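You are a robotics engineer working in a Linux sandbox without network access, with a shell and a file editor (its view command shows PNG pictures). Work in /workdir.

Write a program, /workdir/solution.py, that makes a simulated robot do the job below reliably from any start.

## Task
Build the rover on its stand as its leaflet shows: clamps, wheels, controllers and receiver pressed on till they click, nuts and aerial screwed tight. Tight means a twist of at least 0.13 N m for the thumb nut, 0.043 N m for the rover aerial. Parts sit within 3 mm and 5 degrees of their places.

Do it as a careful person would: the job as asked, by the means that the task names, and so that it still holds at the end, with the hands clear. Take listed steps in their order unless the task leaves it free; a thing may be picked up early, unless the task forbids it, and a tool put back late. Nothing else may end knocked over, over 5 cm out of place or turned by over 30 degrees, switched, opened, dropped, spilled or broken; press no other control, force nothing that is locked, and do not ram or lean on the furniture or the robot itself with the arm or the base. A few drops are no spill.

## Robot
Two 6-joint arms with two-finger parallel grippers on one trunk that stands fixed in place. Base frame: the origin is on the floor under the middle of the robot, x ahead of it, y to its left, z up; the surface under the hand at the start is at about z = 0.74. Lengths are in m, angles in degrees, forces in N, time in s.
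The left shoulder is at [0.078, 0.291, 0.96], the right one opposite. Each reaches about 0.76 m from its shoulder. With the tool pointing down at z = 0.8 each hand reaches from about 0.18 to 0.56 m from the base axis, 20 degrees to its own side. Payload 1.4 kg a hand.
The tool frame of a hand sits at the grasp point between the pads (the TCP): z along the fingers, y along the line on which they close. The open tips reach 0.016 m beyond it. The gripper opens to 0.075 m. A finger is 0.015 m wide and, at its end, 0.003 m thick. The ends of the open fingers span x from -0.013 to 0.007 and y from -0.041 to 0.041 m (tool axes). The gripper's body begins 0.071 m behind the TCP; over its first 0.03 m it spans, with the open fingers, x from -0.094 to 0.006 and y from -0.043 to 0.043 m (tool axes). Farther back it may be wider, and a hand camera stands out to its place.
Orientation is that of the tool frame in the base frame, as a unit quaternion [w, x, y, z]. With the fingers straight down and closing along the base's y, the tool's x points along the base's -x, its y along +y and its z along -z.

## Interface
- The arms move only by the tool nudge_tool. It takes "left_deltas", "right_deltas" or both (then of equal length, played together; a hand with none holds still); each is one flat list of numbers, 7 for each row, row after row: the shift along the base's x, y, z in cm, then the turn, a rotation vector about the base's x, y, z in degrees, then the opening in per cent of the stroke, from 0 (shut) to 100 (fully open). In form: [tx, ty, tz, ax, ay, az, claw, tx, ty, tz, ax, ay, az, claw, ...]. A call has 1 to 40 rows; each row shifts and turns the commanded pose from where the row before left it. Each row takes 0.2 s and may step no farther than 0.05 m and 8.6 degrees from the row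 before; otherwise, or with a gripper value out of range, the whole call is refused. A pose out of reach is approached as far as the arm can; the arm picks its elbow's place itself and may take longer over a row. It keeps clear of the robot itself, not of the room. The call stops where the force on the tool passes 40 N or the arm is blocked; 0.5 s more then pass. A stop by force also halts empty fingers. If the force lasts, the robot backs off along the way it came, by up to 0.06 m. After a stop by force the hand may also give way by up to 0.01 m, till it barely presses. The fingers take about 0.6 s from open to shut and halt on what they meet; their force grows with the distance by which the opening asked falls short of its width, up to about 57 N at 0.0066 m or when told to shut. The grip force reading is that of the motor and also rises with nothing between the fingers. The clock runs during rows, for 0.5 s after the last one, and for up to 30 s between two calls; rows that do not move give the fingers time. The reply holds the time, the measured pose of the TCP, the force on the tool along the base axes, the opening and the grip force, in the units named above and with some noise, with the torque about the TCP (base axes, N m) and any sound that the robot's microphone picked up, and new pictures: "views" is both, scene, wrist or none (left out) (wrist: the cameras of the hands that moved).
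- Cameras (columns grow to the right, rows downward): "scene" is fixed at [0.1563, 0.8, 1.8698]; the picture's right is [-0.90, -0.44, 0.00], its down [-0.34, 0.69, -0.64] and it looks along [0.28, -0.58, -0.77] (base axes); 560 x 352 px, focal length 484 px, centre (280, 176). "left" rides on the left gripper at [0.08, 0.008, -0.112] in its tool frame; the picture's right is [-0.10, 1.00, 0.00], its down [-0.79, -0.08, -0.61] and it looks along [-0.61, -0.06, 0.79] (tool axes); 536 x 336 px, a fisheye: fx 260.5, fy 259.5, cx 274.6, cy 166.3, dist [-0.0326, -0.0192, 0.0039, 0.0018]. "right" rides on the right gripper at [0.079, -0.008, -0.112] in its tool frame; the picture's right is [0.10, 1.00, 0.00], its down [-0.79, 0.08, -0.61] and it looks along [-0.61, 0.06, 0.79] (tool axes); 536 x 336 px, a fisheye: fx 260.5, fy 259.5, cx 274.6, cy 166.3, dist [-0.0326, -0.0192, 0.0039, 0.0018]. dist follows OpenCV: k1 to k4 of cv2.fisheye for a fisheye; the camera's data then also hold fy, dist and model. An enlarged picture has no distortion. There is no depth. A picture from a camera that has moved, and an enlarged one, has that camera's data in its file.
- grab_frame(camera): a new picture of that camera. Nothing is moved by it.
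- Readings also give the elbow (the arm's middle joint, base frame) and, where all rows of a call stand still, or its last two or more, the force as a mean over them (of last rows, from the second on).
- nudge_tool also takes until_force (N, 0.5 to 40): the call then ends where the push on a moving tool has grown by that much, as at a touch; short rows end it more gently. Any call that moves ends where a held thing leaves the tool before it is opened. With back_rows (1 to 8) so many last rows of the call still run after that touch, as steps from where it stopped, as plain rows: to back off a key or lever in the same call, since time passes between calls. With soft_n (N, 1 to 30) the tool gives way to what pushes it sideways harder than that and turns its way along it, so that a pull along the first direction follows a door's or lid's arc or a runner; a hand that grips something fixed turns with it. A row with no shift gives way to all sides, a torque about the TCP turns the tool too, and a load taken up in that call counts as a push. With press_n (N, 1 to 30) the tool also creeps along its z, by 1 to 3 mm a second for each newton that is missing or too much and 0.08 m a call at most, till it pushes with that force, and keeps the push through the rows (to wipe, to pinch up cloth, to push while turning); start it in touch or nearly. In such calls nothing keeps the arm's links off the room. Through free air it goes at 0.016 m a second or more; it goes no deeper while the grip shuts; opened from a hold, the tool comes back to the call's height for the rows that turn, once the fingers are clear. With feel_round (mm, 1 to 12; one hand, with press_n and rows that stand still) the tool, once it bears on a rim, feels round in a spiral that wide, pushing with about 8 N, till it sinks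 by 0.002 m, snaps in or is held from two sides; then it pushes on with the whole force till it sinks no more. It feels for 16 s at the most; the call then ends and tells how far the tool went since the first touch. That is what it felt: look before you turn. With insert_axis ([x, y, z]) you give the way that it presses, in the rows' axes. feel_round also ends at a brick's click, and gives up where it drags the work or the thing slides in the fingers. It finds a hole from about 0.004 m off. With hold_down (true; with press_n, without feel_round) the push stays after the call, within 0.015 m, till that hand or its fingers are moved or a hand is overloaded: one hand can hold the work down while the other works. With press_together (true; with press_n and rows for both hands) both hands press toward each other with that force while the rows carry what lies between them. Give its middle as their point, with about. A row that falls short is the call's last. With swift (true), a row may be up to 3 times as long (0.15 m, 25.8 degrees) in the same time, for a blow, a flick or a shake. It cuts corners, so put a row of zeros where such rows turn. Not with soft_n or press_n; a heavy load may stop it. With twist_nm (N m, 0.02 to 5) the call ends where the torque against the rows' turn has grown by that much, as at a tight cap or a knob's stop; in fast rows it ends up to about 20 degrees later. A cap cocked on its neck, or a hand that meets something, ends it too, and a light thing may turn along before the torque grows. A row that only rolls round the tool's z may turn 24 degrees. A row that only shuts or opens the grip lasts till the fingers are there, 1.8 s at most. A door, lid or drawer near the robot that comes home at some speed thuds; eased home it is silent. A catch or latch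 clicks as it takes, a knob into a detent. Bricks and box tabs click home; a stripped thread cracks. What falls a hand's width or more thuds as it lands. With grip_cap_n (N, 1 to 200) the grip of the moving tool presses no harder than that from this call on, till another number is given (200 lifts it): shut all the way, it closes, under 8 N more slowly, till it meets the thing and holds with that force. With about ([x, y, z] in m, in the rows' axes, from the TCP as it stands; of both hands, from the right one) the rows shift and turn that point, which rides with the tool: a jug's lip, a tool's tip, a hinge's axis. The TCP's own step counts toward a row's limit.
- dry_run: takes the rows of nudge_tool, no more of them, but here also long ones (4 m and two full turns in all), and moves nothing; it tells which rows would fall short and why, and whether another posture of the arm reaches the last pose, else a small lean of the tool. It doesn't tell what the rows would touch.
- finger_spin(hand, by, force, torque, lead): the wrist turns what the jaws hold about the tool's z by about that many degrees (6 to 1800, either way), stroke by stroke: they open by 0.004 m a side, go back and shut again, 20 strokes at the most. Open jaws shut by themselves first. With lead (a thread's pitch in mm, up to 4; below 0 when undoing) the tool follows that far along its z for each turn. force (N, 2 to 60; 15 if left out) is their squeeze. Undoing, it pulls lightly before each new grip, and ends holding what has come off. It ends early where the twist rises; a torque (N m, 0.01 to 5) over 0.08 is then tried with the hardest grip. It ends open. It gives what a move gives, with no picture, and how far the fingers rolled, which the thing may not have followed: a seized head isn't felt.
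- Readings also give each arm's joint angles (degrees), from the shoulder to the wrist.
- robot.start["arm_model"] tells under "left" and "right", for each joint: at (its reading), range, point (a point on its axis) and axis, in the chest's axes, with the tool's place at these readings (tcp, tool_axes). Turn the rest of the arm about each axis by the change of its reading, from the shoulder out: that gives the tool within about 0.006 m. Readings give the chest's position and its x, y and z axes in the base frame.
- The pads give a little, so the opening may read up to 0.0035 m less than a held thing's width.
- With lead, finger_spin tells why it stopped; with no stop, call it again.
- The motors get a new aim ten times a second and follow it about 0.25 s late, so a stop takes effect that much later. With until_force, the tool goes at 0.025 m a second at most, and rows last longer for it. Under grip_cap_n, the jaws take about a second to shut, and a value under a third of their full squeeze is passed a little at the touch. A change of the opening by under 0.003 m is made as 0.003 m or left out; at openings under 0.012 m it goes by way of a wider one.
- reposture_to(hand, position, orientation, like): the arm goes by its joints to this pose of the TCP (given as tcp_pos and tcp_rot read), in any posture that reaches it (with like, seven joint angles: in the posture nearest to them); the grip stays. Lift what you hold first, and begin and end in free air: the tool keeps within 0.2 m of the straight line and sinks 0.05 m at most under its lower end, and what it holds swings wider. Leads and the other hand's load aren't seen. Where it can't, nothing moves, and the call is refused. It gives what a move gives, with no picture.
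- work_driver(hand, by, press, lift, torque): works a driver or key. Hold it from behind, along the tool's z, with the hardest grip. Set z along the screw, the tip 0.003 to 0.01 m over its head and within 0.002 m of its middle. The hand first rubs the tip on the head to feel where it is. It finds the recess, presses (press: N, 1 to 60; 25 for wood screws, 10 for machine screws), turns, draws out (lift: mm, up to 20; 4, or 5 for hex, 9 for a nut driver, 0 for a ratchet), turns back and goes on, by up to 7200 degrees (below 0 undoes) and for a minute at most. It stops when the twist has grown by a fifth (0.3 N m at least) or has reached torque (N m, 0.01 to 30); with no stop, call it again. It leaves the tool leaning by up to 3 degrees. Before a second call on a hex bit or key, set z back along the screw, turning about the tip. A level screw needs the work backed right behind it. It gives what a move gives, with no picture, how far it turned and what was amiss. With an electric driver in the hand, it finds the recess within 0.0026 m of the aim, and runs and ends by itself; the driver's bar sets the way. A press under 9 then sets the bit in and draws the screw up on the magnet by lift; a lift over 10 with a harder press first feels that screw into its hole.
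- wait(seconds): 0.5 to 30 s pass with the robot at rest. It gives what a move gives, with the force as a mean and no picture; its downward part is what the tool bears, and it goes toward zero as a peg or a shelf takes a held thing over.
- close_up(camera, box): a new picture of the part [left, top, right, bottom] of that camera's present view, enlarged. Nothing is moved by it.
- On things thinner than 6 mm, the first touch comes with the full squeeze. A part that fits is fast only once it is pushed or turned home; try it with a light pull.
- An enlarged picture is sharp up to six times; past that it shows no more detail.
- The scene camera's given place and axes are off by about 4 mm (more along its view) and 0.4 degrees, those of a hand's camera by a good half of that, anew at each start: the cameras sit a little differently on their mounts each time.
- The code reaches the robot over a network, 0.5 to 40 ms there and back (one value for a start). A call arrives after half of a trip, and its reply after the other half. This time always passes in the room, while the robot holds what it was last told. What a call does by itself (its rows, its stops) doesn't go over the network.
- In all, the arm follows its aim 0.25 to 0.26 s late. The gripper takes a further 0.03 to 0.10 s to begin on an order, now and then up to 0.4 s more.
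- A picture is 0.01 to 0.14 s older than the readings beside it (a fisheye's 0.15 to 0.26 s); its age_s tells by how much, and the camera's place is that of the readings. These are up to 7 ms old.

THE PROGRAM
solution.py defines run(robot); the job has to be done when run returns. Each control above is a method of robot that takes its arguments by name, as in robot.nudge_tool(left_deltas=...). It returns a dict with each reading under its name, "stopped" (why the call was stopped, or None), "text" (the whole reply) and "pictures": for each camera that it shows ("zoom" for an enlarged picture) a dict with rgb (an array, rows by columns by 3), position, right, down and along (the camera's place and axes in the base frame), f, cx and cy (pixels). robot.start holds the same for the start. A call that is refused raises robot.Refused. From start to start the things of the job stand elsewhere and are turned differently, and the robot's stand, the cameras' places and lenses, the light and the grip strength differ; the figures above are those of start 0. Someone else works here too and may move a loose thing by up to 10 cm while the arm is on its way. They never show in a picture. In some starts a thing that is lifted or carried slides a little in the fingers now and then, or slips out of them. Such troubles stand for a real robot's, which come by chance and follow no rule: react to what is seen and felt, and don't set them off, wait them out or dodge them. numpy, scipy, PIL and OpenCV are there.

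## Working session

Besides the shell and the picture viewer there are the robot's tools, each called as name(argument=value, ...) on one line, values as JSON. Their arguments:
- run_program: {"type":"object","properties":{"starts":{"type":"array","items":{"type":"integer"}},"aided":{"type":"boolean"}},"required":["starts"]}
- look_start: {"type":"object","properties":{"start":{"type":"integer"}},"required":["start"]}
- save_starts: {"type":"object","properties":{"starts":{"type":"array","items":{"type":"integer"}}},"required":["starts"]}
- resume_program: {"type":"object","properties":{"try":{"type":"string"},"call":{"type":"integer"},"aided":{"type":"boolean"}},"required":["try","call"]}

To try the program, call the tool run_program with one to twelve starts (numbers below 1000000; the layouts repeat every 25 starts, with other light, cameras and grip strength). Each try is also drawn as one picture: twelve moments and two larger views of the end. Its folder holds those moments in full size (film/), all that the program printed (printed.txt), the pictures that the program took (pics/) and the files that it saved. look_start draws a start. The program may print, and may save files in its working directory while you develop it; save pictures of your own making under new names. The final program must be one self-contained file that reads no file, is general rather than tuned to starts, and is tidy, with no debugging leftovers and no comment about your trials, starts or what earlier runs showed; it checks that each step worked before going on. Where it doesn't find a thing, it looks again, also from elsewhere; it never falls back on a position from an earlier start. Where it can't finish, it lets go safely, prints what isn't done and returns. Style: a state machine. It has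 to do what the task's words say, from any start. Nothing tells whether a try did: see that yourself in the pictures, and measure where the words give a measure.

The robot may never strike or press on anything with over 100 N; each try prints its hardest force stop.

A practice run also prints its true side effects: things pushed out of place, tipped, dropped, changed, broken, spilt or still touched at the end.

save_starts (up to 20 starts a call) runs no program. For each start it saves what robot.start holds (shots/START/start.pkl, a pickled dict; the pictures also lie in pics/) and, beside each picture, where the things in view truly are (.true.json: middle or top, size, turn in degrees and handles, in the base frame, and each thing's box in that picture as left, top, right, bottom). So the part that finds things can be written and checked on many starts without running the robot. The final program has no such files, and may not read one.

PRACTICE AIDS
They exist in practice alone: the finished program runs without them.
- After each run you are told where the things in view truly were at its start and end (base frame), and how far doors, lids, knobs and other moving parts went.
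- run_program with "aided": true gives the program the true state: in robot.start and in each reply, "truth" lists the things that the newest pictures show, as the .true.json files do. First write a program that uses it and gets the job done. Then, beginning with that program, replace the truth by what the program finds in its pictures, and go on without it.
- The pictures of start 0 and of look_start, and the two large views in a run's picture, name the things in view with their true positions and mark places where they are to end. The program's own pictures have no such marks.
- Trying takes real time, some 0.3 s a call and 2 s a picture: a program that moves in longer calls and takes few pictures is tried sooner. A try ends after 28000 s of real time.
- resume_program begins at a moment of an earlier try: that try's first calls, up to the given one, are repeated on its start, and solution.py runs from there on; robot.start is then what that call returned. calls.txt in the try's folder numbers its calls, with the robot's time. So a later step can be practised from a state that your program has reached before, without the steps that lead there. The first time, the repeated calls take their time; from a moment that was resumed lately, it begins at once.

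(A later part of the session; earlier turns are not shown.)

View /tmp/a.png

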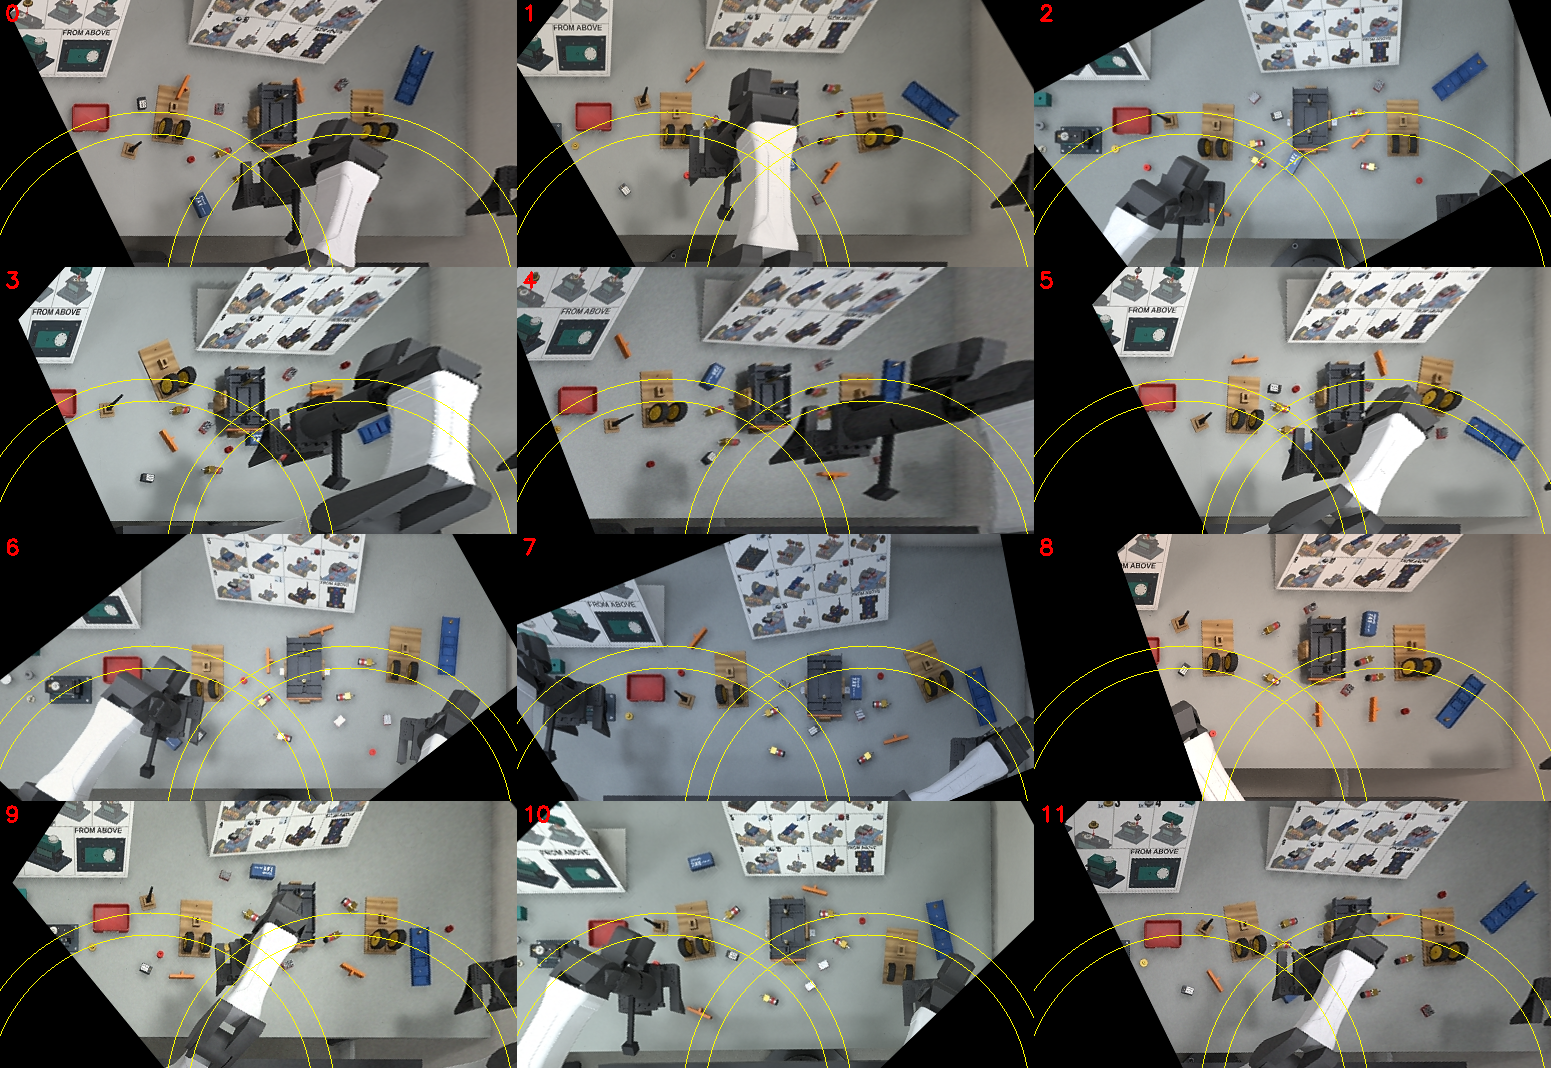

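```bash
mkdir -p /workdir/dev && cd /workdir/dev && cat > kin.py <<'EOF'
import numpy as np
from scipy.spatial.transform import Rotation as Rot
def rx(a): a=np.radians(a); c,s=np.cos(a),np.sin(a); return np.array([[1,0,0],[0,c,-s],[0,s,c]])
def ry(a): a=np.radians(a); c,s=np.cos(a),np.sin(a); return np.array([[c,0,s],[0,1,0],[-s,0,c]])
def rz(a): a=np.radians(a); c,s=np.cos(a),np.sin(a); return np.array([[c,-s,0],[s,c,0],[0,0,1]])
def T(R=None,p=(0,0,0)):
    M=np.eye(4); M[:3,3]=p
    if R is not None: M[:3,:3]=R
    return M
def inv(M): return T(M[:3,:3].T,-M[:3,:3].T@M[:3,3])
def rotvec(R): return np.degrees(Rot.from_matrix(R).as_rotvec())
def rotm(v): return Rot.from_rotvec(np.radians(v)).as_matrix()
DOWN=np.diag([-1.,1,-1])
def tool(yaw,lean,side=0): return rz(yaw)@ry(-lean)@rx(side)@DOWN
SG={'left':1,'right':-1}
L1,L2A,L2B,L3,L4,OFF=0.264,0.245,0.06,0.074,0.166,0.0445
LO=np.array([-148,-88,2,-88,2,-118.]); HI=np.array([173,118,175,88,178,118.])
def fk(h,q):
    s=SG[h]
    M=T(rz(-s*q[0]),(0.06,0.3*s,0.96))@T(ry(q[1]),(0.02,0,0))@T(ry(q[2]),(0,0,L1))@T(ry(q[3]),(-L2B,0,L2A))
    return M@T(rx(-s*(q[4]-90)),(0,0,L3))@T(rz(-s*q[5]))@T(None,(OFF,0,L4))
def ik(h,M):
    s=SG[h]; R=M[:3,:3]
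    W=M[:3,3]-L4*R[:,2]-OFF*R[:,0]-(0.06,0.3*s,0.96)
    psi=np.degrees(np.arctan2(W[1],W[0])); A=rz(-psi)@R
    t4=np.degrees(np.arctan2(A[0,2],A[2,2]))%360; d=np.degrees(np.arcsin(np.clip(A[1,2],-1,1)))
    B=rx(d)@ry(-t4)@A
    q6=-s*np.degrees(np.arctan2(B[1,0],B[0,0]))
    r=np.hypot(W[0],W[1])-0.02-L3*np.sin(np.radians(t4)); z=W[2]-L3*np.cos(np.radians(t4))
    D=np.hypot(r,z); L2=np.hypot(L2A,L2B)
    e=np.degrees(np.arccos(np.clip((D*D-L1*L1-L2*L2)/(2*L1*L2),-1,1)))
    q2=np.degrees(np.arctan2(r,z)-np.arctan2(L2*np.sin(np.radians(e)),L1+L2*np.cos(np.radians(e))))
    q3=e+np.degrees(np.arctan2(L2B,L2A))
    q=np.array([-s*psi,q2,q3,t4-q2-q3,90+s*d,q6])
    return q,L1+L2-D,min((q-LO).min(),(HI-q).min())
def pose(r,h):
    w,x,y,z=r[h+'_tcp_rot']
    return T(Rot.from_quat([x,y,z,w]).as_matrix(),r[h+'_tcp_pos'])
def joints(r,h): return np.delete(np.array(r[h+'_joint angles'],float),2)
EOF
cat > /tmp/t.py <<'EOF'
import sys; sys.path.insert(0,'/workdir/dev')
from kin import *
import pickle
np.set_printoptions(precision=4,suppress=True)
for s in (0,1,5,8):
    d=pickle.load(open(f'/workdir/shots/{s}/start.pkl','rb'))
    for h in ('left','right'):
        q=np.delete(d['arm_model'][h]['at'],2); M=fk(h,q); P=pose(d,h)
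        print(h,(M[:3,3]-P[:3,3])*1000,rotvec(M[:3,:3]@P[:3,:3].T),ik(h,M)[0]-q)
for h in SG:
    q=np.array([20,40,60,30,60,50.]); print(ik(h,fk(h,q)))
EOF
python3 /tmp/t.py
cat > /workdir/solution.py <<'EOF'
import sys; sys.path.insert(0,'/workdir/dev')
import os, time
from kin import *
from PIL import Image
np.set_printoptions(precision=2,suppress=True,linewidth=200)
def run(robot):
    print(os.getcwd(), os.listdir('/workdir'))
    st={'r':robot.start}
    cmd={h:pose(robot.start,h) for h in SG}
    def go(h,M,claw=100,**k):
        C=cmd[h]; d=(M[:3,3]-C[:3,3])*100; w=rotvec(M[:3,:3]@C[:3,:3].T)
        n=int(max(1,np.ceil(np.linalg.norm(d)/3),np.ceil(np.linalg.norm(w)/6)))
        t=time.time()
        r=robot.nudge_tool(**{h+'_deltas':[float(x) for x in (list(d/n)+list(w/n)+[claw])]*n},**k)
        cmd[h]=M; st['r']=r; P=pose(r,h)
        print(h,'t',r['t'],'err mm',(P[:3,3]-M[:3,3])*1000,'rot',rotvec(P[:3,:3]@M[:3,:3].T),'dq',joints(r,h)-ik(h,M)[0],'F',r[h+'_wrist_force'],r[h+'_torque'],r['stopped'],'%.1fs'%(time.time()-t))
        return r
    def z(name, cam, box):
        t=time.time()
        r = robot.close_up(camera=cam, box=box)
        p = r['pictures']['zoom']
        print(name, p['rgb'].shape, {k:np.round(v,4).tolist() for k,v in p.items() if k!='rgb'},'%.1fs'%(time.time()-t))
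        Image.fromarray(p['rgb']).save(name+'.png')
    h='right'
    r=go(h,T(tool(0,35),(0.55,-0.2,0.95)),views='both'); print(r['text'])
    z('l1',h,[200,130,350,230])
    r=go(h,T(tool(0,0),(0.45,-0.18,0.86)),views='wrist')
    z('c1',h,[170,90,380,230])
    z('c2',h,[230,140,320,196])
    M=cmd[h].copy()
    for i in range(3): go(h,M)
    for ax in range(3):
        for d in (1,1,1,1,1,1,-1,-1,-1,-1,-1,-1):
            M=M.copy(); M[ax,3]+=d*0.001; go(h,M)
    r=robot.wait(seconds=1); print(r['text'])
    print(robot.dry_run(right_deltas=[20,0,0,0,0,0,100])['text'])
EOF
```

```text
left [-0.4286  0.0199  0.3494] [ 0.0644 -0.0281 -0.0053] [-0. -0.  0.  0.  0. -0.]
right [-0.6171  0.059   0.3935] [0.0145 0.0505 0.0623] [ 0. -0. -0.  0.  0.  0.]
left [-0.4177 -0.018   0.4024] [-0.0144 -0.0148  0.0059] [ 0. -0.  0.  0.  0.  0.]
right [-0.4958  0.1269  0.3471] [-0.0127  0.0427 -0.0225] [-0. -0. -0.  0.  0.  0.]
left [-0.2941  0.043   0.2063] [ 0.0437 -0.0157  0.0403] [ 0. -0.  0. -0.  0.  0.]
right [-0.4492  0.0072  0.3967] [ 0.005  -0.0273  0.058 ] [ 0. -0.  0. -0.  0. -0.]
left [-0.6632  0.1884  0.3778] [-0.0245  0.014  -0.0519] [ 0. -0.  0.  0.  0. -0.]
right [-0.7035 -0.0172  0.3167] [-0.0125  0.0351 -0.0429] [ 0. -0.  0. -0.  0.  0.]
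(array([20., 40., 60., 30., 60., 50.]), np.float64(0.04143823302656224), np.float64(58.0))
(array([20., 40., 60., 30., 60., 50.]), np.float64(0.04143823302656224), np.float64(58.0))
```

run_program(starts=[7])

```text
start 7: the program ran to its end; ended at 36 s after 46 calls; force stops 0; side effects: none; picture: runs/004_start7/film.png
truly, at the start (base frame, m): gear motor middle [0.308, -0.025, 0.75], turned 72.0 degrees; gear motor middle [0.292, -0.3, 0.75], turned 124.0 degrees; gear motor middle [0.427, -0.009, 0.75], turned 112.0 degrees; gear motor middle [0.454, -0.349, 0.75], turned 92.0 degrees; rover battery middle [0.503, -0.269, 0.749], turned 90.0 degrees; rover deck middle [0.481, -0.652, 0.747], turned -74.0 degrees; rover wheel middle [0.478, 0.083, 0.772], turned 117.0 degrees; rover wheel middle [0.498, -0.493, 0.772], turned 130.0 degrees; rover wheel middle [0.475, 0.135, 0.772], turned 117.0 degrees; rover wheel middle [0.52, -0.54, 0.772], turned 130.0 degrees; motor clamp middle [0.658, 0.218, 0.748], turned -39.0 degrees; thumb nut middle [0.548, 0.264, 0.746], turned 97.0 degrees; motor clamp middle [0.351, -0.39, 0.748], turned -75.0 degrees; thumb nut middle [0.54, -0.345, 0.746], turned -42.0 degrees; motor controller middle [0.422, -0.281, 0.748], turned -155.0 degrees; motor controller middle [0.514, -0.051, 0.748], turned 70.0 degrees
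truly, at the end (base frame, m): gear motor middle [0.308, -0.025, 0.75], turned 72.0 degrees; gear motor middle [0.292, -0.3, 0.75], turned 124.0 degrees; gear motor middle [0.427, -0.009, 0.75], turned 112.0 degrees; gear motor middle [0.454, -0.349, 0.75], turned 92.0 degrees; rover battery middle [0.503, -0.269, 0.749], turned 90.0 degrees; rover deck middle [0.481, -0.652, 0.747], turned -74.0 degrees; rover wheel middle [0.478, 0.083, 0.772], turned 117.0 degrees; rover wheel middle [0.498, -0.493, 0.772], turned 130.0 degrees; rover wheel middle [0.475, 0.135, 0.772], turned 117.0 degrees; rover wheel middle [0.52, -0.54, 0.772], turned 130.0 degrees; motor clamp middle [0.658, 0.218, 0.748], turned -39.0 degrees; thumb nut middle [0.548, 0.264, 0.746], turned 97.0 degrees; motor clamp middle [0.351, -0.39, 0.748], turned -75.0 degrees; thumb nut middle [0.54, -0.345, 0.746], turned -42.0 degrees; motor controller middle [0.422, -0.281, 0.748], turned -155.0 degrees; motor controller middle [0.514, -0.051, 0.748], turned 70.0 degrees
, -0.9] [-0.01, -0.01, -0.03] None 0.9s
right t 27.7 err mm [ 0.  -0.7 -3.4] rot [-0.23  0.11  0.  ] dq [-0.04  0.22  0.42 -0.43  0.3   0.06] F [-2.1, -0.2, -1.6] [-0.01, -0.02, -0.05] None 1.1s
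right t 28.4 err mm [-0.2 -1.3 -2.9] rot [-0.23  0.11  0.  ] dq [-0.04 -0.03  0.56 -0.43  0.3  -0.04] F [-4.7, -0.6, -2.3] [-0.04, -0.05, -0.07] None 0.7s
right t 29.1 err mm [-0.1 -0.9 -3. ] rot [-0.23  0.11  0.  ] dq [-0.04  0.11  0.51 -0.43  0.3   0.06] F [-0.8, 0.5, -0.3] [-0.02, -0.03, -0.02] None 0.7s
right t 29.9 err mm [ 0.2 -1.2 -2.9] rot [-0.23  0.    0.  ] dq [-0.04  0.06  0.46 -0.42  0.3  -0.04] F [6.3, 2.5, -0.4] [-0.04, 0.03, -0.03] None 1.1s
right t 30.6 err mm [ 0.  -0.9 -1.8] rot [-0.23  0.    0.  ] dq [ 0.06  0.01  0.31 -0.23  0.3  -0.04] F [2.7, 0.9, -0.2] [-0.04, 0.01, 0.01] None 0.8s
right t 31.3 err mm [-0.3 -0.6 -1.5] rot [-0.23  0.11  0.  ] dq [ 0.06 -0.03  0.36 -0.13  0.3  -0.04] F [-1.4, 0.1, 0.1] [-0.06, 0.0, -0.03] None 0.9s
right t 32.0 err mm [ 0.2 -0.7 -0.6] rot [-0.23 -0.11  0.  ] dq [ 0.06 -0.08  0.22 -0.13  0.3  -0.04] F [1.2, -0.8, -0.2] [0.0, 0.05, -0.01] None 0.9s
right t 32.8 err mm [ 0.2 -0.8  0.3] rot [-0.23 -0.11  0.  ] dq [ 0.06 -0.13  0.17 -0.04  0.3  -0.04] F [1.4, 0.3, 0.4] [0.02, -0.02, 0.02] None 0.7s
right t 33.5 err mm [ 0.4 -0.7  0.8] rot [-0.23 -0.23  0.  ] dq [ 0.06 -0.18  0.13 -0.05  0.3  -0.04] F [1.1, 1.1, 0.2] [-0.03, 0.01, 0.02] None 0.7s
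right t 34.2 err mm [ 0.5 -0.6  1. ] rot [-0.23 -0.23  0.  ] dq [-0.04 -0.23  0.18 -0.05  0.3  -0.04] F [0.4, 0.5, 0.3] [-0.01, 0.0, 0.01] None 0.9s
t: 35.7
left_tcp_pos: [0.3044, 0.3893, 0.9817]
left_tcp_rot: [-0.002, 0.0, 1.0, 0.006]
left_wrist_force: [0.2, 0.3, 0.4]
left_mean force: [-0.43, 0.12, -0.04]
left_torque: [0.02, 0.01, 0.0]
left_grip_width: 0.075
left_finger_force: 0.1
left_joint angles: [-16.8, 6.4, 0.0, 97.5, 76.1, 90.7, -16.8]
left_elbow: [0.1069, 0.314, 1.2218]
right_tcp_pos: [0.4505, -0.1806, 0.8611]
right_tcp_rot: [0.002, 0.0, 1.0, -0.002]
right_wrist_force: [1.4, 0.1, -0.2]
right_mean force: [1.02, 0.47, 0.49]
right_torque: [-0.04, 0.02, 0.0]
right_grip_width: 0.075
right_finger_force: 0.1
right_joint angles: [15.4, 43.7, 0.0, 71.3, 64.8, 90.3, 15.4]
right_elbow: [0.2551, -0.246, 1.1509]
chest position: [0.0001, 0.0, 0.9601]
chest axes: [[1.0, 0.0, 0.0], [0.0, 1.0, 0.0], [0.0, 0.0, 1.0]]
right hand would fall short: row 1 (row 1: joint 4 at its end (1 is at the shoulder); short by 0.132 m and 0.0 degrees; no clear posture reaches the last pose from here)
```

```bash
cd /workdir/runs/004_start7; grep -v '^left_\|^right_\|^chest' printed.txt | cut -c1-260 | head -36; ls pics; python3 -c "
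from PIL import Image
import glob
fs=['pics/001_right.png','l1.png',sorted(glob.glob('pics/*_right.png'))[-1],'c1.png','c2.png','pics/001_scene.png']
im=Image.new('RGB',(1680,704))
for i,n in enumerate(fs): im.paste(Image.open(n),((i%3)*560,(i//3)*352))
im.save('/tmp/a.png')"
```

```text
/workdir/runs/004_start7 ['shots', 'solution.py', 'dev', 'pics', 'start0', 'runs']
right t 3.8 err mm [-1.2 -1.4  1.2] rot [ 0.03  0.45 -0.11] dq [-0.16 -0.14 -0.2   0.74 -0.24 -0.06] F [7.0, 1.5, 1.2] [0.01, 0.12, 0.14] None 5.1s
t: 3.8
right joints allow a turn about the tool's z of: [110.0, -130.0]
l1 (536, 536, 3) {'position': [0.4201, -0.2089, 0.9985], 'right': [-0.0793, 0.9954, -0.0538], 'down': [0.2982, 0.0752, 0.9515], 'along': [0.9512, 0.0594, -0.3027], 'f': 881.1, 'cx': 266.4, 'cy': 217.5, 'age_s': 0.232} 1.1s
right t 5.7 err mm [ 1.4 -3.4  1.8] rot [-0.23 -0.46 -0.11] dq [-0.34 -0.43  0.28 -0.15  0.3  -0.24] F [7.3, 2.5, 1.1] [-0.1, 0.03, -0.08] None 2.9s
c1 (536, 536, 3) {'position': [0.3711, -0.1908, 0.9736], 'right': [-0.0961, 0.9954, -0.0031], 'down': [0.7831, 0.0775, 0.6171], 'along': [0.6145, 0.0568, -0.7869], 'f': 602.1, 'cx': 266.7, 'cy': 284.9, 'age_s': 0.242} 1.1s
c2 (536, 536, 3) {'position': [0.3705, -0.1898, 0.9732], 'right': [-0.098, 0.9952, -0.0034], 'down': [0.7834, 0.0791, 0.6164], 'along': [0.6137, 0.0578, -0.7874], 'f': 1525.3, 'cx': 265.4, 'cy': 257.7, 'age_s': 0.22} 1.2s
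right t 6.9 err mm [ 0.7 -2.4  1.4] rot [-0.23 -0.34  0.  ] dq [-0.24 -0.43  0.38 -0.15  0.3  -0.24] F [0.4, 0.6, 0.1] [-0.03, 0.0, 0.02] None 1.1s
right t 7.6 err mm [ 0.7 -2.4  1.4] rot [-0.23 -0.34  0.  ] dq [-0.24 -0.43  0.38 -0.15  0.3  -0.24] F [0.3, 0.2, 0.7] [-0.04, 0.02, 0.03] None 0.9s
right t 8.3 err mm [ 0.7 -2.4  1.4] rot [-0.23 -0.34  0.  ] dq [-0.24 -0.43  0.38 -0.15  0.3  -0.24] F [0.4, 0.9, 0.6] [-0.04, 0.02, -0.03] None 0.8s
right t 9.0 err mm [ 0.3 -2.6  1.2] rot [-0.23 -0.34  0.  ] dq [-0.21 -0.58  0.51 -0.23  0.3  -0.21] F [-2.1, -0.7, 0.6] [0.0, 0.0, -0.01] None 0.8s
right t 9.8 err mm [ 0.6 -2.2  1.5] rot [-0.23 -0.34  0.  ] dq [-0.17 -0.62  0.64 -0.32  0.3  -0.17] F [-3.9, -1.0, 0.0] [-0.05, -0.05, 0.02] None 1.6s
right t 10.5 err mm [ 0.3 -1.9  1.6] rot [-0.23 -0.34  0.  ] dq [-0.14 -0.67  0.67 -0.4   0.3  -0.14] F [-1.3, 0.0, 0.5] [-0.05, 0.01, -0.02] None 0.8s
right t 11.2 err mm [ 0.2 -1.6  0.9] rot [-0.23 -0.34  0.  ] dq [-0.1  -0.62  0.8  -0.49  0.3  -0.1 ] F [-1.9, 0.6, 0.5] [-0.03, -0.03, -0.02] None 0.6s
right t 11.9 err mm [ 0.2 -1.1  1.1] rot [-0.23 -0.34  0.  ] dq [-0.07 -0.67  0.84 -0.48  0.3  -0.07] F [-1.3, 0.4, 0.2] [-0.04, 0.0, -0.03] None 0.8s
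right t 12.6 err mm [ 0.5 -1.4  1.4] rot [-0.23 -0.34 -0.11] dq [-0.04 -0.62  0.68 -0.47  0.3  -0.04] F [-3.0, -0.8, 0.1] [-0.03, -0.03, 0.02] None 0.7s
right t 13.3 err mm [ 1.4 -1.3  1.5] rot [-0.23 -0.46  0.  ] dq [-0.07 -0.47  0.34 -0.28  0.3  -0.07] F [-0.2, 0.7, 0.6] [-0.03, 0.0, 0.01] None 0.9s
right t 14.1 err mm [ 0.5 -1.6 -0.1] rot [-0.23 -0.23  0.  ] dq [-0.1  -0.32  0.4  -0.29  0.3  -0.1 ] F [3.7, 1.6, 0.9] [-0.01, 0.04, -0.04] None 0.9s
right t 14.8 err mm [ 1.5 -1.7 -0.3] rot [-0.23 -0.23  0.  ] dq [-0.14  0.03 -0.03 -0.1   0.3  -0.14] F [1.7, 0.1, -0.4] [-0.05, 0.06, 0.04] None 1.4s
right t 15.5 err mm [ 0.7 -1.9 -1.8] rot [-0.23  0.    0.  ] dq [-0.17  0.08  0.14 -0.12  0.3  -0.17] F [4.2, 0.6, 0.3] [-0.02, -0.01, 0.03] None 0.7s
right t 16.2 err mm [ 0.2 -2.4 -1.8] rot [-0.23  0.11  0.  ] dq [-0.21  0.02  0.31 -0.13  0.3  -0.21] F [1.9, -0.1, -1.1] [-0.02, 0.0, 0.02] None 0.7s
right t 16.9 err mm [ 0.6 -2.3 -1.3] rot [-0.23  0.11  0.  ] dq [-0.14  0.07  0.18 -0.05  0.3  -0.24] F [1.4, 0.9, -0.6] [-0.06, 0.01, -0.01] None 0.6s
right t 17.7 err mm [ 0.5 -3.3 -1.3] rot [-0.23  0.11  0.  ] dq [-0.26  0.    0.3  -0.1   0.3  -0.36] F [2.3, 1.3, -0.8] [-0.06, 0.0, 0.0] None 0.9s
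right t 18.4 err mm [ 0.2 -2.8 -1.3] rot [-0.23  0.11  0.11] dq [-0.18 -0.07  0.32 -0.15  0.3  -0.28] F [0.6, -0.4, -0.9] [-0.01, -0.01, 0.04] None 0.8s
right t 19.1 err mm [-0.1 -3.3 -1.3] rot [-0.23  0.11  0.11] dq [-0.31 -0.14  0.44 -0.2   0.3  -0.41] F [2.4, -0.6, 0.4] [-0.03, -0.01, 0.04] None 0.8s
right t 19.8 err mm [-0.1 -2.9 -1.4] rot [-0.23  0.    0.11] dq [-0.23 -0.21  0.66 -0.35  0.3  -0.33] F [2.1, 0.2, -0.3] [-0.03, 0.01, 0.08] None 1.5s
right t 20.5 err mm [ 0.4 -2.6 -0.6] rot [-0.23  0.    0.11] dq [-0.25 -0.18  0.38 -0.11  0.3  -0.35] F [-5.4, -2.1, -0.7] [-0.01, -0.08, 0.01] None 0.6s
right t 21.2 err mm [ 0.5 -3.4 -0.5] rot [-0.23 -0.11  0.11] dq [-0.27 -0.25  0.51 -0.26  0.3  -0.37] F [-0.3, -0.1, 0.4] [0.01, 0.01, 0.0] None 0.6s
right t 22.0 err mm [ 0.5 -2.4 -0.5] rot [-0.23 -0.11  0.11] dq [-0.15 -0.18  0.38 -0.21  0.3  -0.25] F [-0.3, -0.4, 0.0] [-0.04, 0.01, 0.05] None 0.7s
right t 22.7 err mm [ 0.3 -1.7 -0.9] rot [-0.23 -0.11  0.11] dq [-0.13 -0.21  0.46 -0.25  0.3  -0.13] F [1.4, 0.3, -0.1] [-0.03, 0.02, -0.01] None 0.7s
right t 23.4 err mm [ 0.6 -1.3 -0.7] rot [-0.23 -0.11  0.  ] dq [-0.11 -0.14  0.34 -0.2   0.3  -0.11] F [2.0, 0.9, 0.3] [-0.03, -0.03, 0.0] None 0.8s
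right t 24.1 err mm [ 0.7 -1.4 -0.8] rot [-0.23 -0.11 -0.11] dq [-0.08 -0.07  0.22 -0.15  0.3   0.02] F [0.8, 1.2, 0.0] [-0.06, 0.01, -0.07] None 0.6s
right t 24.9 err mm [ 0.8 -0.7 -0.8] rot [-0.23 -0.11  0.  ] dq [ 0.04  0.   -0.   -0.1   0.3   0.04] F [2.1, 1.2, 0.4] [-0.04, 0.01, 0.0] None 1.4s
right t 25.6 err mm [-0.3 -0.6 -1.2] rot [-0.23  0.    0.  ] dq [ 0.06 -0.03  0.28 -0.15  0.3   0.06] F [2.9, 1.1, -0.3] [-0.01, 0.04, -0.01] None 0.8s
right t 26.3 err mm [-0.2 -0.8 -2. ] rot [-0.23  0.11 -0.11] dq [ 0.06  0.02  0.33 -0.25  0.3   0.06] F [-2.4, -0.7, -3.5] [-0.01, -0.07, -0.08] None 0.7s
000_left.json
000_left.png
000_right.json
000_right.png
000_scene.json
000_scene.png
001_right.json
001_right.png
001_scene.json
001_scene.png
002_zoom.json
002_zoom.png
003_right.json
003_right.png
004_zoom.json
004_zoom.png
005_zoom.json
005_zoom.png
```

View /tmp/a.png

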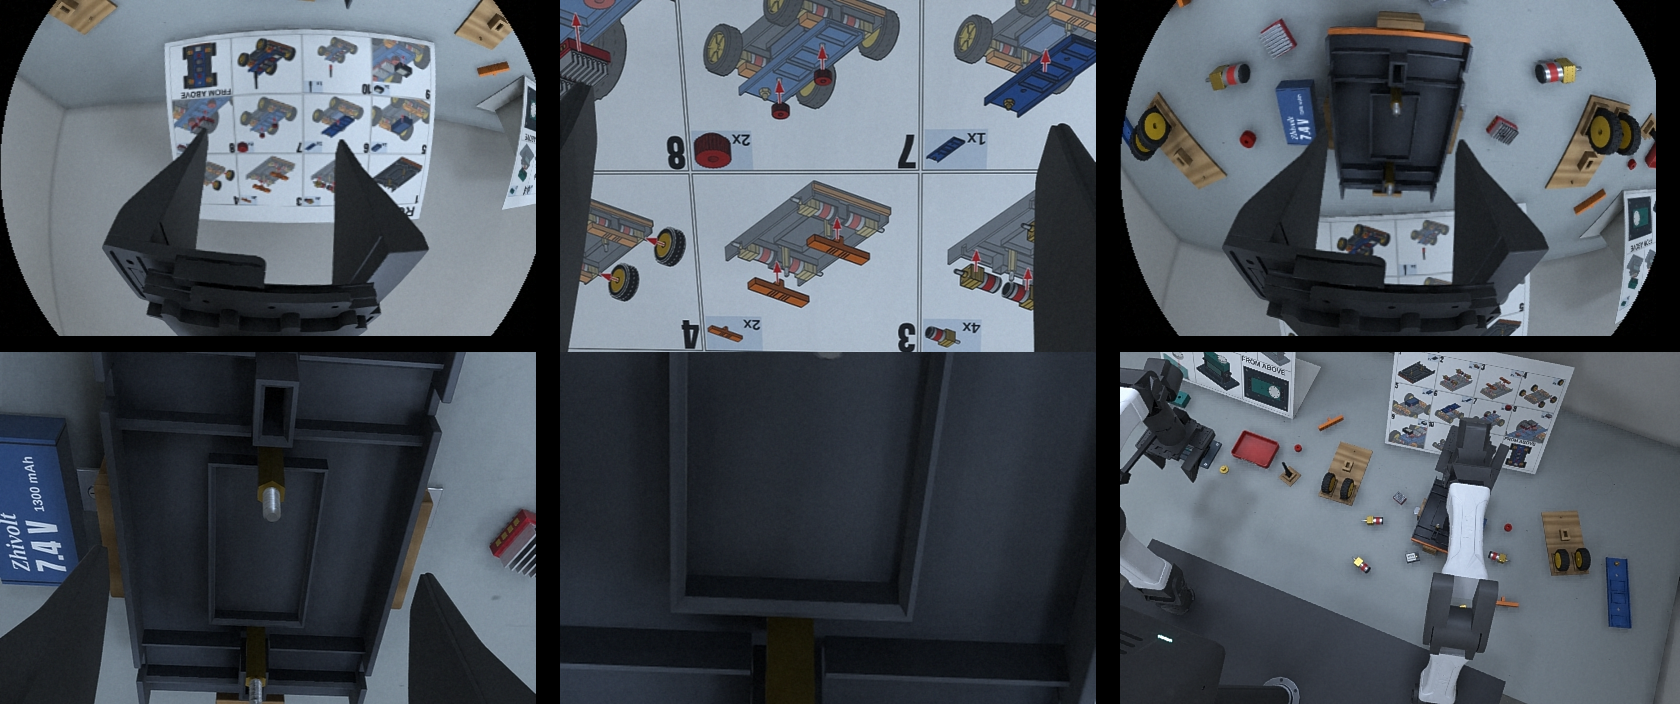

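```bash
cd /workdir/dev && cat > ex.py <<'EOF'
import os, time, pickle
from kin import *
from PIL import Image
np.set_printoptions(precision=2,suppress=True,linewidth=200)
def campose(p): return T(np.array([p['right'],p['down'],p['along']],float).T,p['position'])
class Ex:
    def __init__(s,robot,cmd=None):
        s.robot=robot; s.r=robot.start; s.cmd=cmd or {h:pose(s.r,h) for h in SG}; s.claw={h:100 for h in SG}
        d=pickle.load(open('/workdir/shots/0/start.pkl','rb'))
        s.mount={h:inv(pose(d,h))@campose(d['pictures'][h]) for h in SG}
        s.scene=robot.start.get('pictures',{}).get('scene')
    def rows(s,h,M,step=3,turn=6):
        C=s.cmd[h]; d=(M[:3,3]-C[:3,3])*100; w=rotvec(M[:3,:3]@C[:3,:3].T)
        n=int(max(1,np.ceil(np.linalg.norm(d)/step),np.ceil(np.linalg.norm(w)/turn)))
        s.cmd[h]=M
        return [float(x) for x in (list(d/n)+list(w/n)+[s.claw[h]])]*n
    def go(s,h,M,claw=None,still=0,step=4,turn=8,quiet=False,**k):
        if claw is not None: s.claw[h]=claw
        q,m,jm=ik(h,M)
        if m<0 or jm<0: print('!!reach',h,m,jm,q)
        rows=s.rows(h,M,step,turn)+[0,0,0,0,0,0,s.claw[h]]*still
        r=s.robot.nudge_tool(**{h+'_deltas':rows},**k)
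        s.r=r; P=pose(r,h)
        if not quiet: print(h[0],'t',r['t'],'err',(P[:3,3]-M[:3,3])*1000,rotvec(P[:3,:3]@M[:3,:3].T),'F',r[h+'_wrist_force'],r[h+'_torque'],'g',r[h+'_grip_width'],r[h+'_finger_force'],r['stopped'],r.get('sound',''))
        return r
    def zoom(s,name,h,P,rad):
        if h=='scene':
            c=s.scene; x=inv(campose(c))@np.r_[P,1]; u=c['f']*x[:2]/x[2]+(c['cx'],c['cy']); w=max(rad*c['f']/x[2],29); box=[u[0]-w*1.59,u[1]-w,u[0]+w*1.59,u[1]+w]; W,H=560,352
        else:
            x=(inv(pose(s.r,h)@s.mount[h])@np.r_[P,1])[:3]; th=np.arccos(x[2]/np.linalg.norm(x))
            u=260*th*(1-0.0326*th**2-0.0192*th**4)*x[:2]/np.linalg.norm(x[:2])+(274.6,166.3); w=260*rad/np.linalg.norm(x); box=[u[0]-w,u[1]-w,u[0]+w,u[1]+w]; W,H=536,336
        box=[int(np.clip(b,0,m)) for b,m in zip(box,(W,H,W,H))]
        p=s.robot.close_up(camera=h,box=box)['pictures']['zoom']
        p=dict(p); p['box']=box; p['cam']=h
        if h!='scene': p['tool']=pose(s.r,h); p['q']=joints(s.r,h); p['width']=s.r[h+'_grip_width']
        pickle.dump(p,open(name+'.pkl','wb'))
        return p
    def view(s,h,P,yaw,lean,at=(0.01,0,0.045),side=0):
        R=tool(yaw,lean,side); M=T(R,np.array(P)-R@at)
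        q,m,jm=ik(h,M)
        if m<0.003 or jm<1: print('skip',h,P,yaw,lean,round(m,3),q); return False
        s.go(h,M,still=2,quiet=True); return True
EOF
cat > /workdir/solution.py <<'EOF'
import sys; sys.path.insert(0,'/workdir/dev')
from ex import *
def run(robot):
    e=Ex(robot); h='right'
    e.go(h,T(tool(0,45),(0.57,-0.17,0.93)),still=2)
    for i,b in enumerate([(160,30,300,130),(290,30,430,130),(160,110,300,220),(290,110,430,220),(165,35,255,125),(215,35,305,125),(330,35,430,125),(150,85,240,175)]):
        p=robot.close_up(camera=h,box=list(b))['pictures']['zoom']; pickle.dump(dict(p),open('leaf%d.pkl'%i,'wb'))
    C=np.array([0.515,-0.175,0.78])
    for i,(yaw,lean,side) in enumerate([(0,-20,0),(0,25,0),(70,0,0),(100,25,0),(-60,0,0),(-80,20,0),(30,-10,0)]):
        if e.view(h,C,yaw,lean,(0.0,0,0.095),side):
            e.zoom('ch%d_a'%i,h,C,0.11)
            e.zoom('ch%d_n'%i,h,C-(0.06,0,0),0.06)
            e.zoom('ch%d_f'%i,h,C+(0.06,0,0),0.06)
    for nm,P,rad in [('motor',(0.292,-0.3,0.75),0.038),('clamp',(0.351,-0.39,0.748),0.048),('ctrl',(0.422,-0.281,0.748),0.028),('nut',(0.54,-0.345,0.746),0.025),('batt',(0.503,-0.269,0.749),0.048),('rack',(0.52,-0.51,0.76),0.08),('deck',(0.481,-0.652,0.747),0.10)]:
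        az=np.degrees(np.arctan2(P[1]+0.3,P[0]-0.06))
        for i,(yaw,lean) in enumerate([(-85,0),(0,-25),(0,15),(85,0)]):
            if e.view(h,P,az+yaw,lean,(0.01,0,0.095 if rad>0.06 else 0.07)):
                e.zoom('%s%d'%(nm,i),h,P,rad)
                if nm=='deck':
                    e.zoom('%s%d_n'%(nm,i),h,np.array(P)-(0.045,0.012,0),0.055); e.zoom('%s%d_f'%(nm,i),h,np.array(P)+(0.045,0.012,0),0.055)
    e.zoom('sc_ch','scene',C,0.11); e.zoom('sc_deck','scene',(0.481,-0.652,0.747),0.11)
    print(e.r['t'])
EOF
```

```text
(no output)
```

run_program(starts=[7])

```text
start 7: the program ran to its end; ended at 71 s after 75 calls; force stops 0; side effects: none; picture: runs/005_start7/film.png
truly, at the start (base frame, m): gear motor middle [0.308, -0.025, 0.75], turned 72.0 degrees; gear motor middle [0.292, -0.3, 0.75], turned 124.0 degrees; gear motor middle [0.427, -0.009, 0.75], turned 112.0 degrees; gear motor middle [0.454, -0.349, 0.75], turned 92.0 degrees; rover battery middle [0.503, -0.269, 0.749], turned 90.0 degrees; rover deck middle [0.481, -0.652, 0.747], turned -74.0 degrees; rover wheel middle [0.478, 0.083, 0.772], turned 117.0 degrees; rover wheel middle [0.498, -0.493, 0.772], turned 130.0 degrees; rover wheel middle [0.475, 0.135, 0.772], turned 117.0 degrees; rover wheel middle [0.52, -0.54, 0.772], turned 130.0 degrees; motor clamp middle [0.658, 0.218, 0.748], turned -39.0 degrees; thumb nut middle [0.548, 0.264, 0.746], turned 97.0 degrees; motor clamp middle [0.351, -0.39, 0.748], turned -75.0 degrees; thumb nut middle [0.54, -0.345, 0.746], turned -42.0 degrees; motor controller middle [0.422, -0.281, 0.748], turned -155.0 degrees; motor controller middle [0.514, -0.051, 0.748], turned 70.0 degrees
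truly, at the end (base frame, m): gear motor middle [0.308, -0.025, 0.75], turned 72.0 degrees; gear motor middle [0.313, -0.205, 0.75], turned 162.0 degrees; gear motor middle [0.427, -0.009, 0.75], turned 112.0 degrees; gear motor middle [0.454, -0.349, 0.75], turned 92.0 degrees; rover battery middle [0.503, -0.269, 0.749], turned 90.0 degrees; rover deck middle [0.481, -0.652, 0.747], turned -74.0 degrees; rover wheel middle [0.478, 0.083, 0.772], turned 117.0 degrees; rover wheel middle [0.498, -0.493, 0.772], turned 130.0 degrees; rover wheel middle [0.475, 0.135, 0.772], turned 117.0 degrees; rover wheel middle [0.52, -0.54, 0.772], turned 130.0 degrees; motor clamp middle [0.658, 0.218, 0.748], turned -39.0 degrees; thumb nut middle [0.548, 0.264, 0.746], turned 97.0 degrees; motor clamp middle [0.351, -0.39, 0.748], turned -75.0 degrees; thumb nut middle [0.54, -0.345, 0.746], turned -42.0 degrees; motor controller middle [0.422, -0.281, 0.748], turned -155.0 degrees; motor controller middle [0.514, -0.051, 0.748], turned 70.0 degrees
r t 3.5 err [-1.  -0.7  0.4] [0.11 0.33 0.04] F [-1.6, -0.7, 0.8] [-0.01, 0.01, -0.01] g 0.075 0.1 None 
skip right [ 0.52 -0.17  0.78] 0 -20 -0.1 [ 12.04  78.79  13.76 107.05  85.91  11.33]
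skip right [ 0.52 -0.17  0.78] 30 -10 -0.053 [ 17.67  75.53  13.76 100.48  92.12 -12.15]
skip right (0.422, -0.281, 0.748) 3.0044801561897736 -25 -0.009 [  3.    84.98  13.76 106.26  90.    -0.  ]
skip right (0.54, -0.345, 0.746) -5.355825042855188 -25 -0.128 [ -5.36  86.09  13.76 105.15  90.    -0.  ]
skip right (0.503, -0.269, 0.749) 4.0028858867860855 -25 -0.09 [  4.    85.56  13.76 105.68  90.    -0.  ]
skip right (0.52, -0.51, 0.76) -24.537728476577794 -25 -0.165 [-24.54  83.21  13.76 108.03  90.     0.  ]
skip right (0.481, -0.652, 0.747) -124.8991478771425 0 -0.034 [-45.5   77.18  13.76  89.06  90.    79.4 ]
skip right (0.481, -0.652, 0.747) -39.89914787714249 -25 -0.207 [-39.9   84.64  13.76 106.6   90.    -0.  ]
skip right (0.481, -0.652, 0.747) 45.10085212285751 0 -0.034 [-34.3   77.18  13.76  89.06  90.   -79.4 ]
70.9
```

```bash
cd /workdir/runs/005*; cut -c1-200 printed.txt; ls *.pkl | tr '\n' ' '
cat > /workdir/dev/sheet.py <<'EOF'
import sys,pickle,numpy as np,cv2
from PIL import Image
def load(n):
    if n.endswith('.png') or n.endswith('.jpg'): return np.array(Image.open(n).convert('RGB')),False
    p=pickle.load(open(n if n.endswith('.pkl') else n+'.pkl','rb')); return p['rgb'],p['rgb'].shape[0]==536
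def sheet(names,cols=3,gamma=0.7,out='/tmp/a.png',size=536,flip=True):
    rows=(len(names)+cols-1)//cols; im=np.zeros((rows*size,cols*size,3),np.uint8)
    for i,n in enumerate(names):
        a,f=load(n); a=(255*(a/255.)**gamma).astype(np.uint8)
        if f and flip: a=a[::-1,::-1]
        s=size/max(a.shape[:2]); a=cv2.resize(np.ascontiguousarray(a),None,fx=s,fy=s,interpolation=cv2.INTER_AREA)[:size,:size].copy()
        cv2.putText(a,n.split('/')[-1][:24],(3,14),0,0.5,(255,255,0),1)
        im[(i//cols)*size:(i//cols)*size+a.shape[0],(i%cols)*size:(i%cols)*size+a.shape[1]]=a
    Image.fromarray(im).save(out)
if __name__=='__main__':
    import os
    sheet(sys.argv[1:],int(os.environ.get('C',3)),float(os.environ.get('G',0.7)),os.environ.get('O','/tmp/a.png'),int(os.environ.get('S',536)),int(os.environ.get('F',1)))
EOF
python3 /workdir/dev/sheet.py leaf0 leaf1 leaf2 leaf3 leaf4 leaf6
```

```text
r t 3.5 err [-1.  -0.7  0.4] [0.11 0.33 0.04] F [-1.6, -0.7, 0.8] [-0.01, 0.01, -0.01] g 0.075 0.1 None 
skip right [ 0.52 -0.17  0.78] 0 -20 -0.1 [ 12.04  78.79  13.76 107.05  85.91  11.33]
skip right [ 0.52 -0.17  0.78] 30 -10 -0.053 [ 17.67  75.53  13.76 100.48  92.12 -12.15]
skip right (0.422, -0.281, 0.748) 3.0044801561897736 -25 -0.009 [  3.    84.98  13.76 106.26  90.    -0.  ]
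skip right (0.54, -0.345, 0.746) -5.355825042855188 -25 -0.128 [ -5.36  86.09  13.76 105.15  90.    -0.  ]
skip right (0.503, -0.269, 0.749) 4.0028858867860855 -25 -0.09 [  4.    85.56  13.76 105.68  90.    -0.  ]
skip right (0.52, -0.51, 0.76) -24.537728476577794 -25 -0.165 [-24.54  83.21  13.76 108.03  90.     0.  ]
skip right (0.481, -0.652, 0.747) -124.8991478771425 0 -0.034 [-45.5   77.18  13.76  89.06  90.    79.4 ]
skip right (0.481, -0.652, 0.747) -39.89914787714249 -25 -0.207 [-39.9   84.64  13.76 106.6   90.    -0.  ]
skip right (0.481, -0.652, 0.747) 45.10085212285751 0 -0.034 [-34.3   77.18  13.76  89.06  90.   -79.4 ]
70.9
batt0.pkl batt2.pkl batt3.pkl ch1_a.pkl ch1_f.pkl ch1_n.pkl ch2_a.pkl ch2_f.pkl ch2_n.pkl ch3_a.pkl ch3_f.pkl ch3_n.pkl ch4_a.pkl ch4_f.pkl ch4_n.pkl ch5_a.pkl ch5_f.pkl ch5_n.pkl clamp0.pkl clamp1.pkl clamp2.pkl clamp3.pkl ctrl0.pkl ctrl2.pkl ctrl3.pkl deck2.pkl deck2_f.pkl deck2_n.pkl leaf0.pkl leaf1.pkl leaf2.pkl leaf3.pkl leaf4.pkl leaf5.pkl leaf6.pkl leaf7.pkl motor0.pkl motor1.pkl motor2.pkl motor3.pkl nut0.pkl nut2.pkl nut3.pkl rack0.pkl rack2.pkl rack3.pkl sc_ch.pkl sc_deck.pkl 
```

View /tmp/a.png

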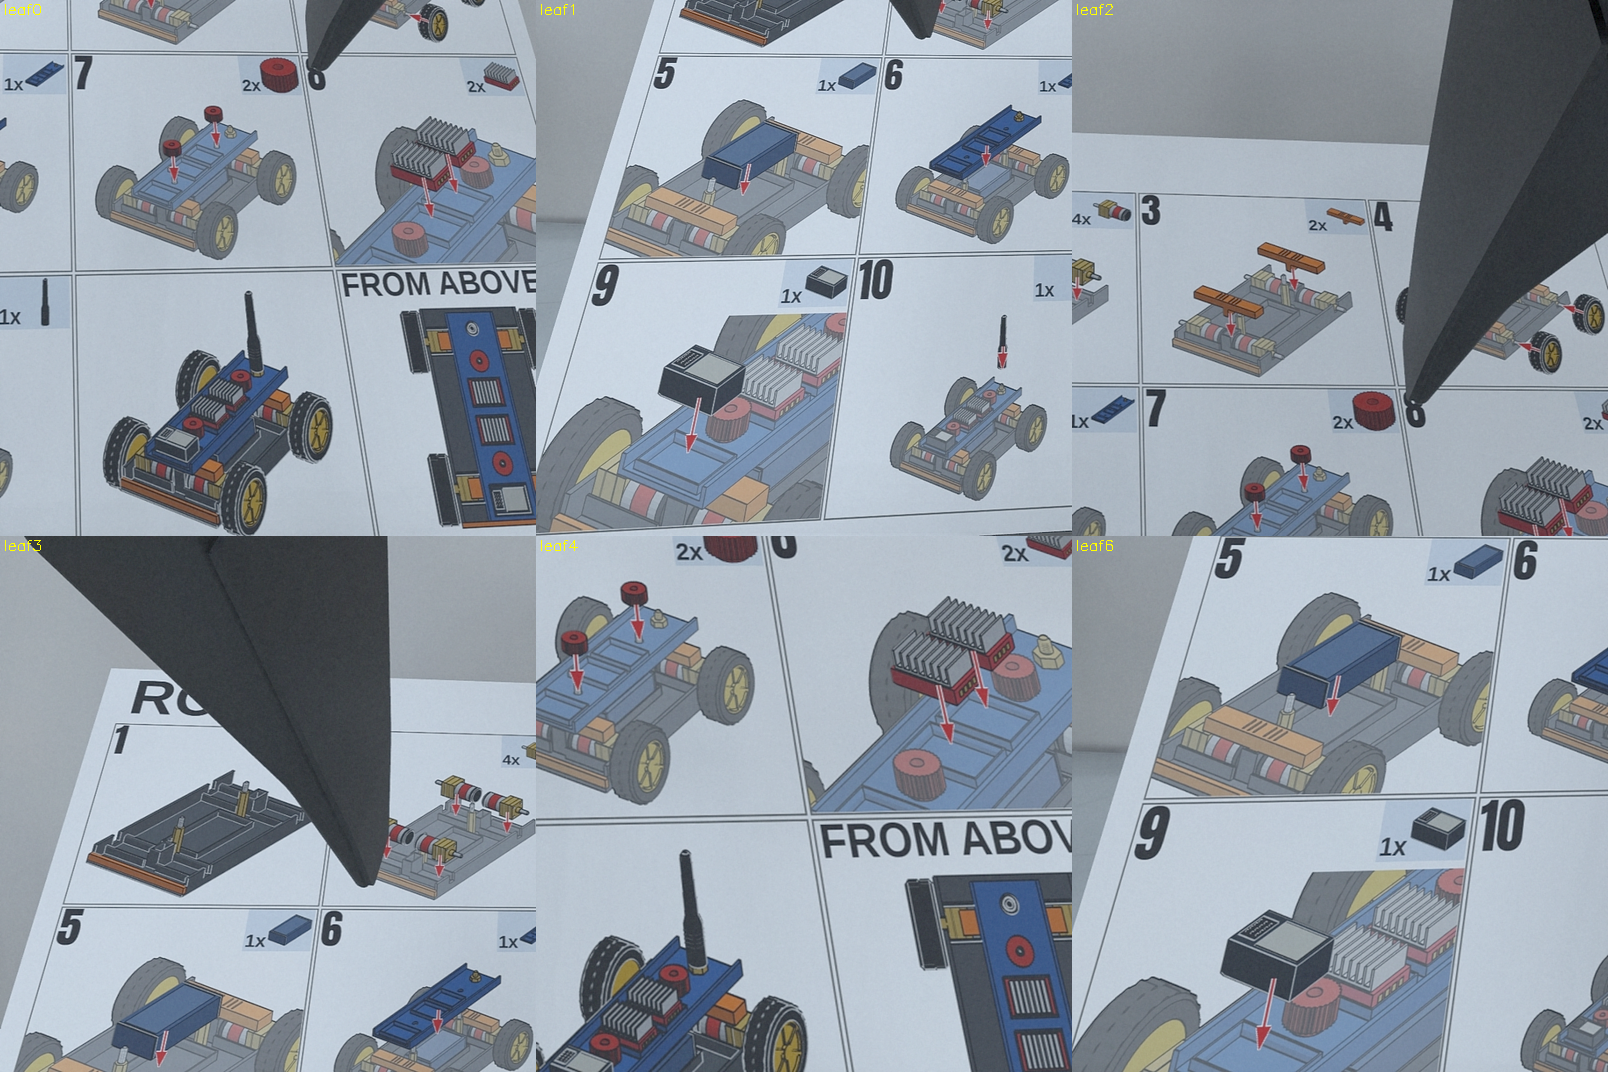

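```bash
cd /workdir/runs/005*; G=0.55 python3 /workdir/dev/sheet.py ch1_a ch2_a ch3_n ch3_f ch4_n ch5_a; O=/tmp/b.png C=4 S=400 python3 /workdir/dev/sheet.py motor1 clamp0 clamp1 clamp3 ctrl0 ctrl2 nut0 batt0 rack0 rack2 deck2_n deck2_f
```

```text
(no output)
```

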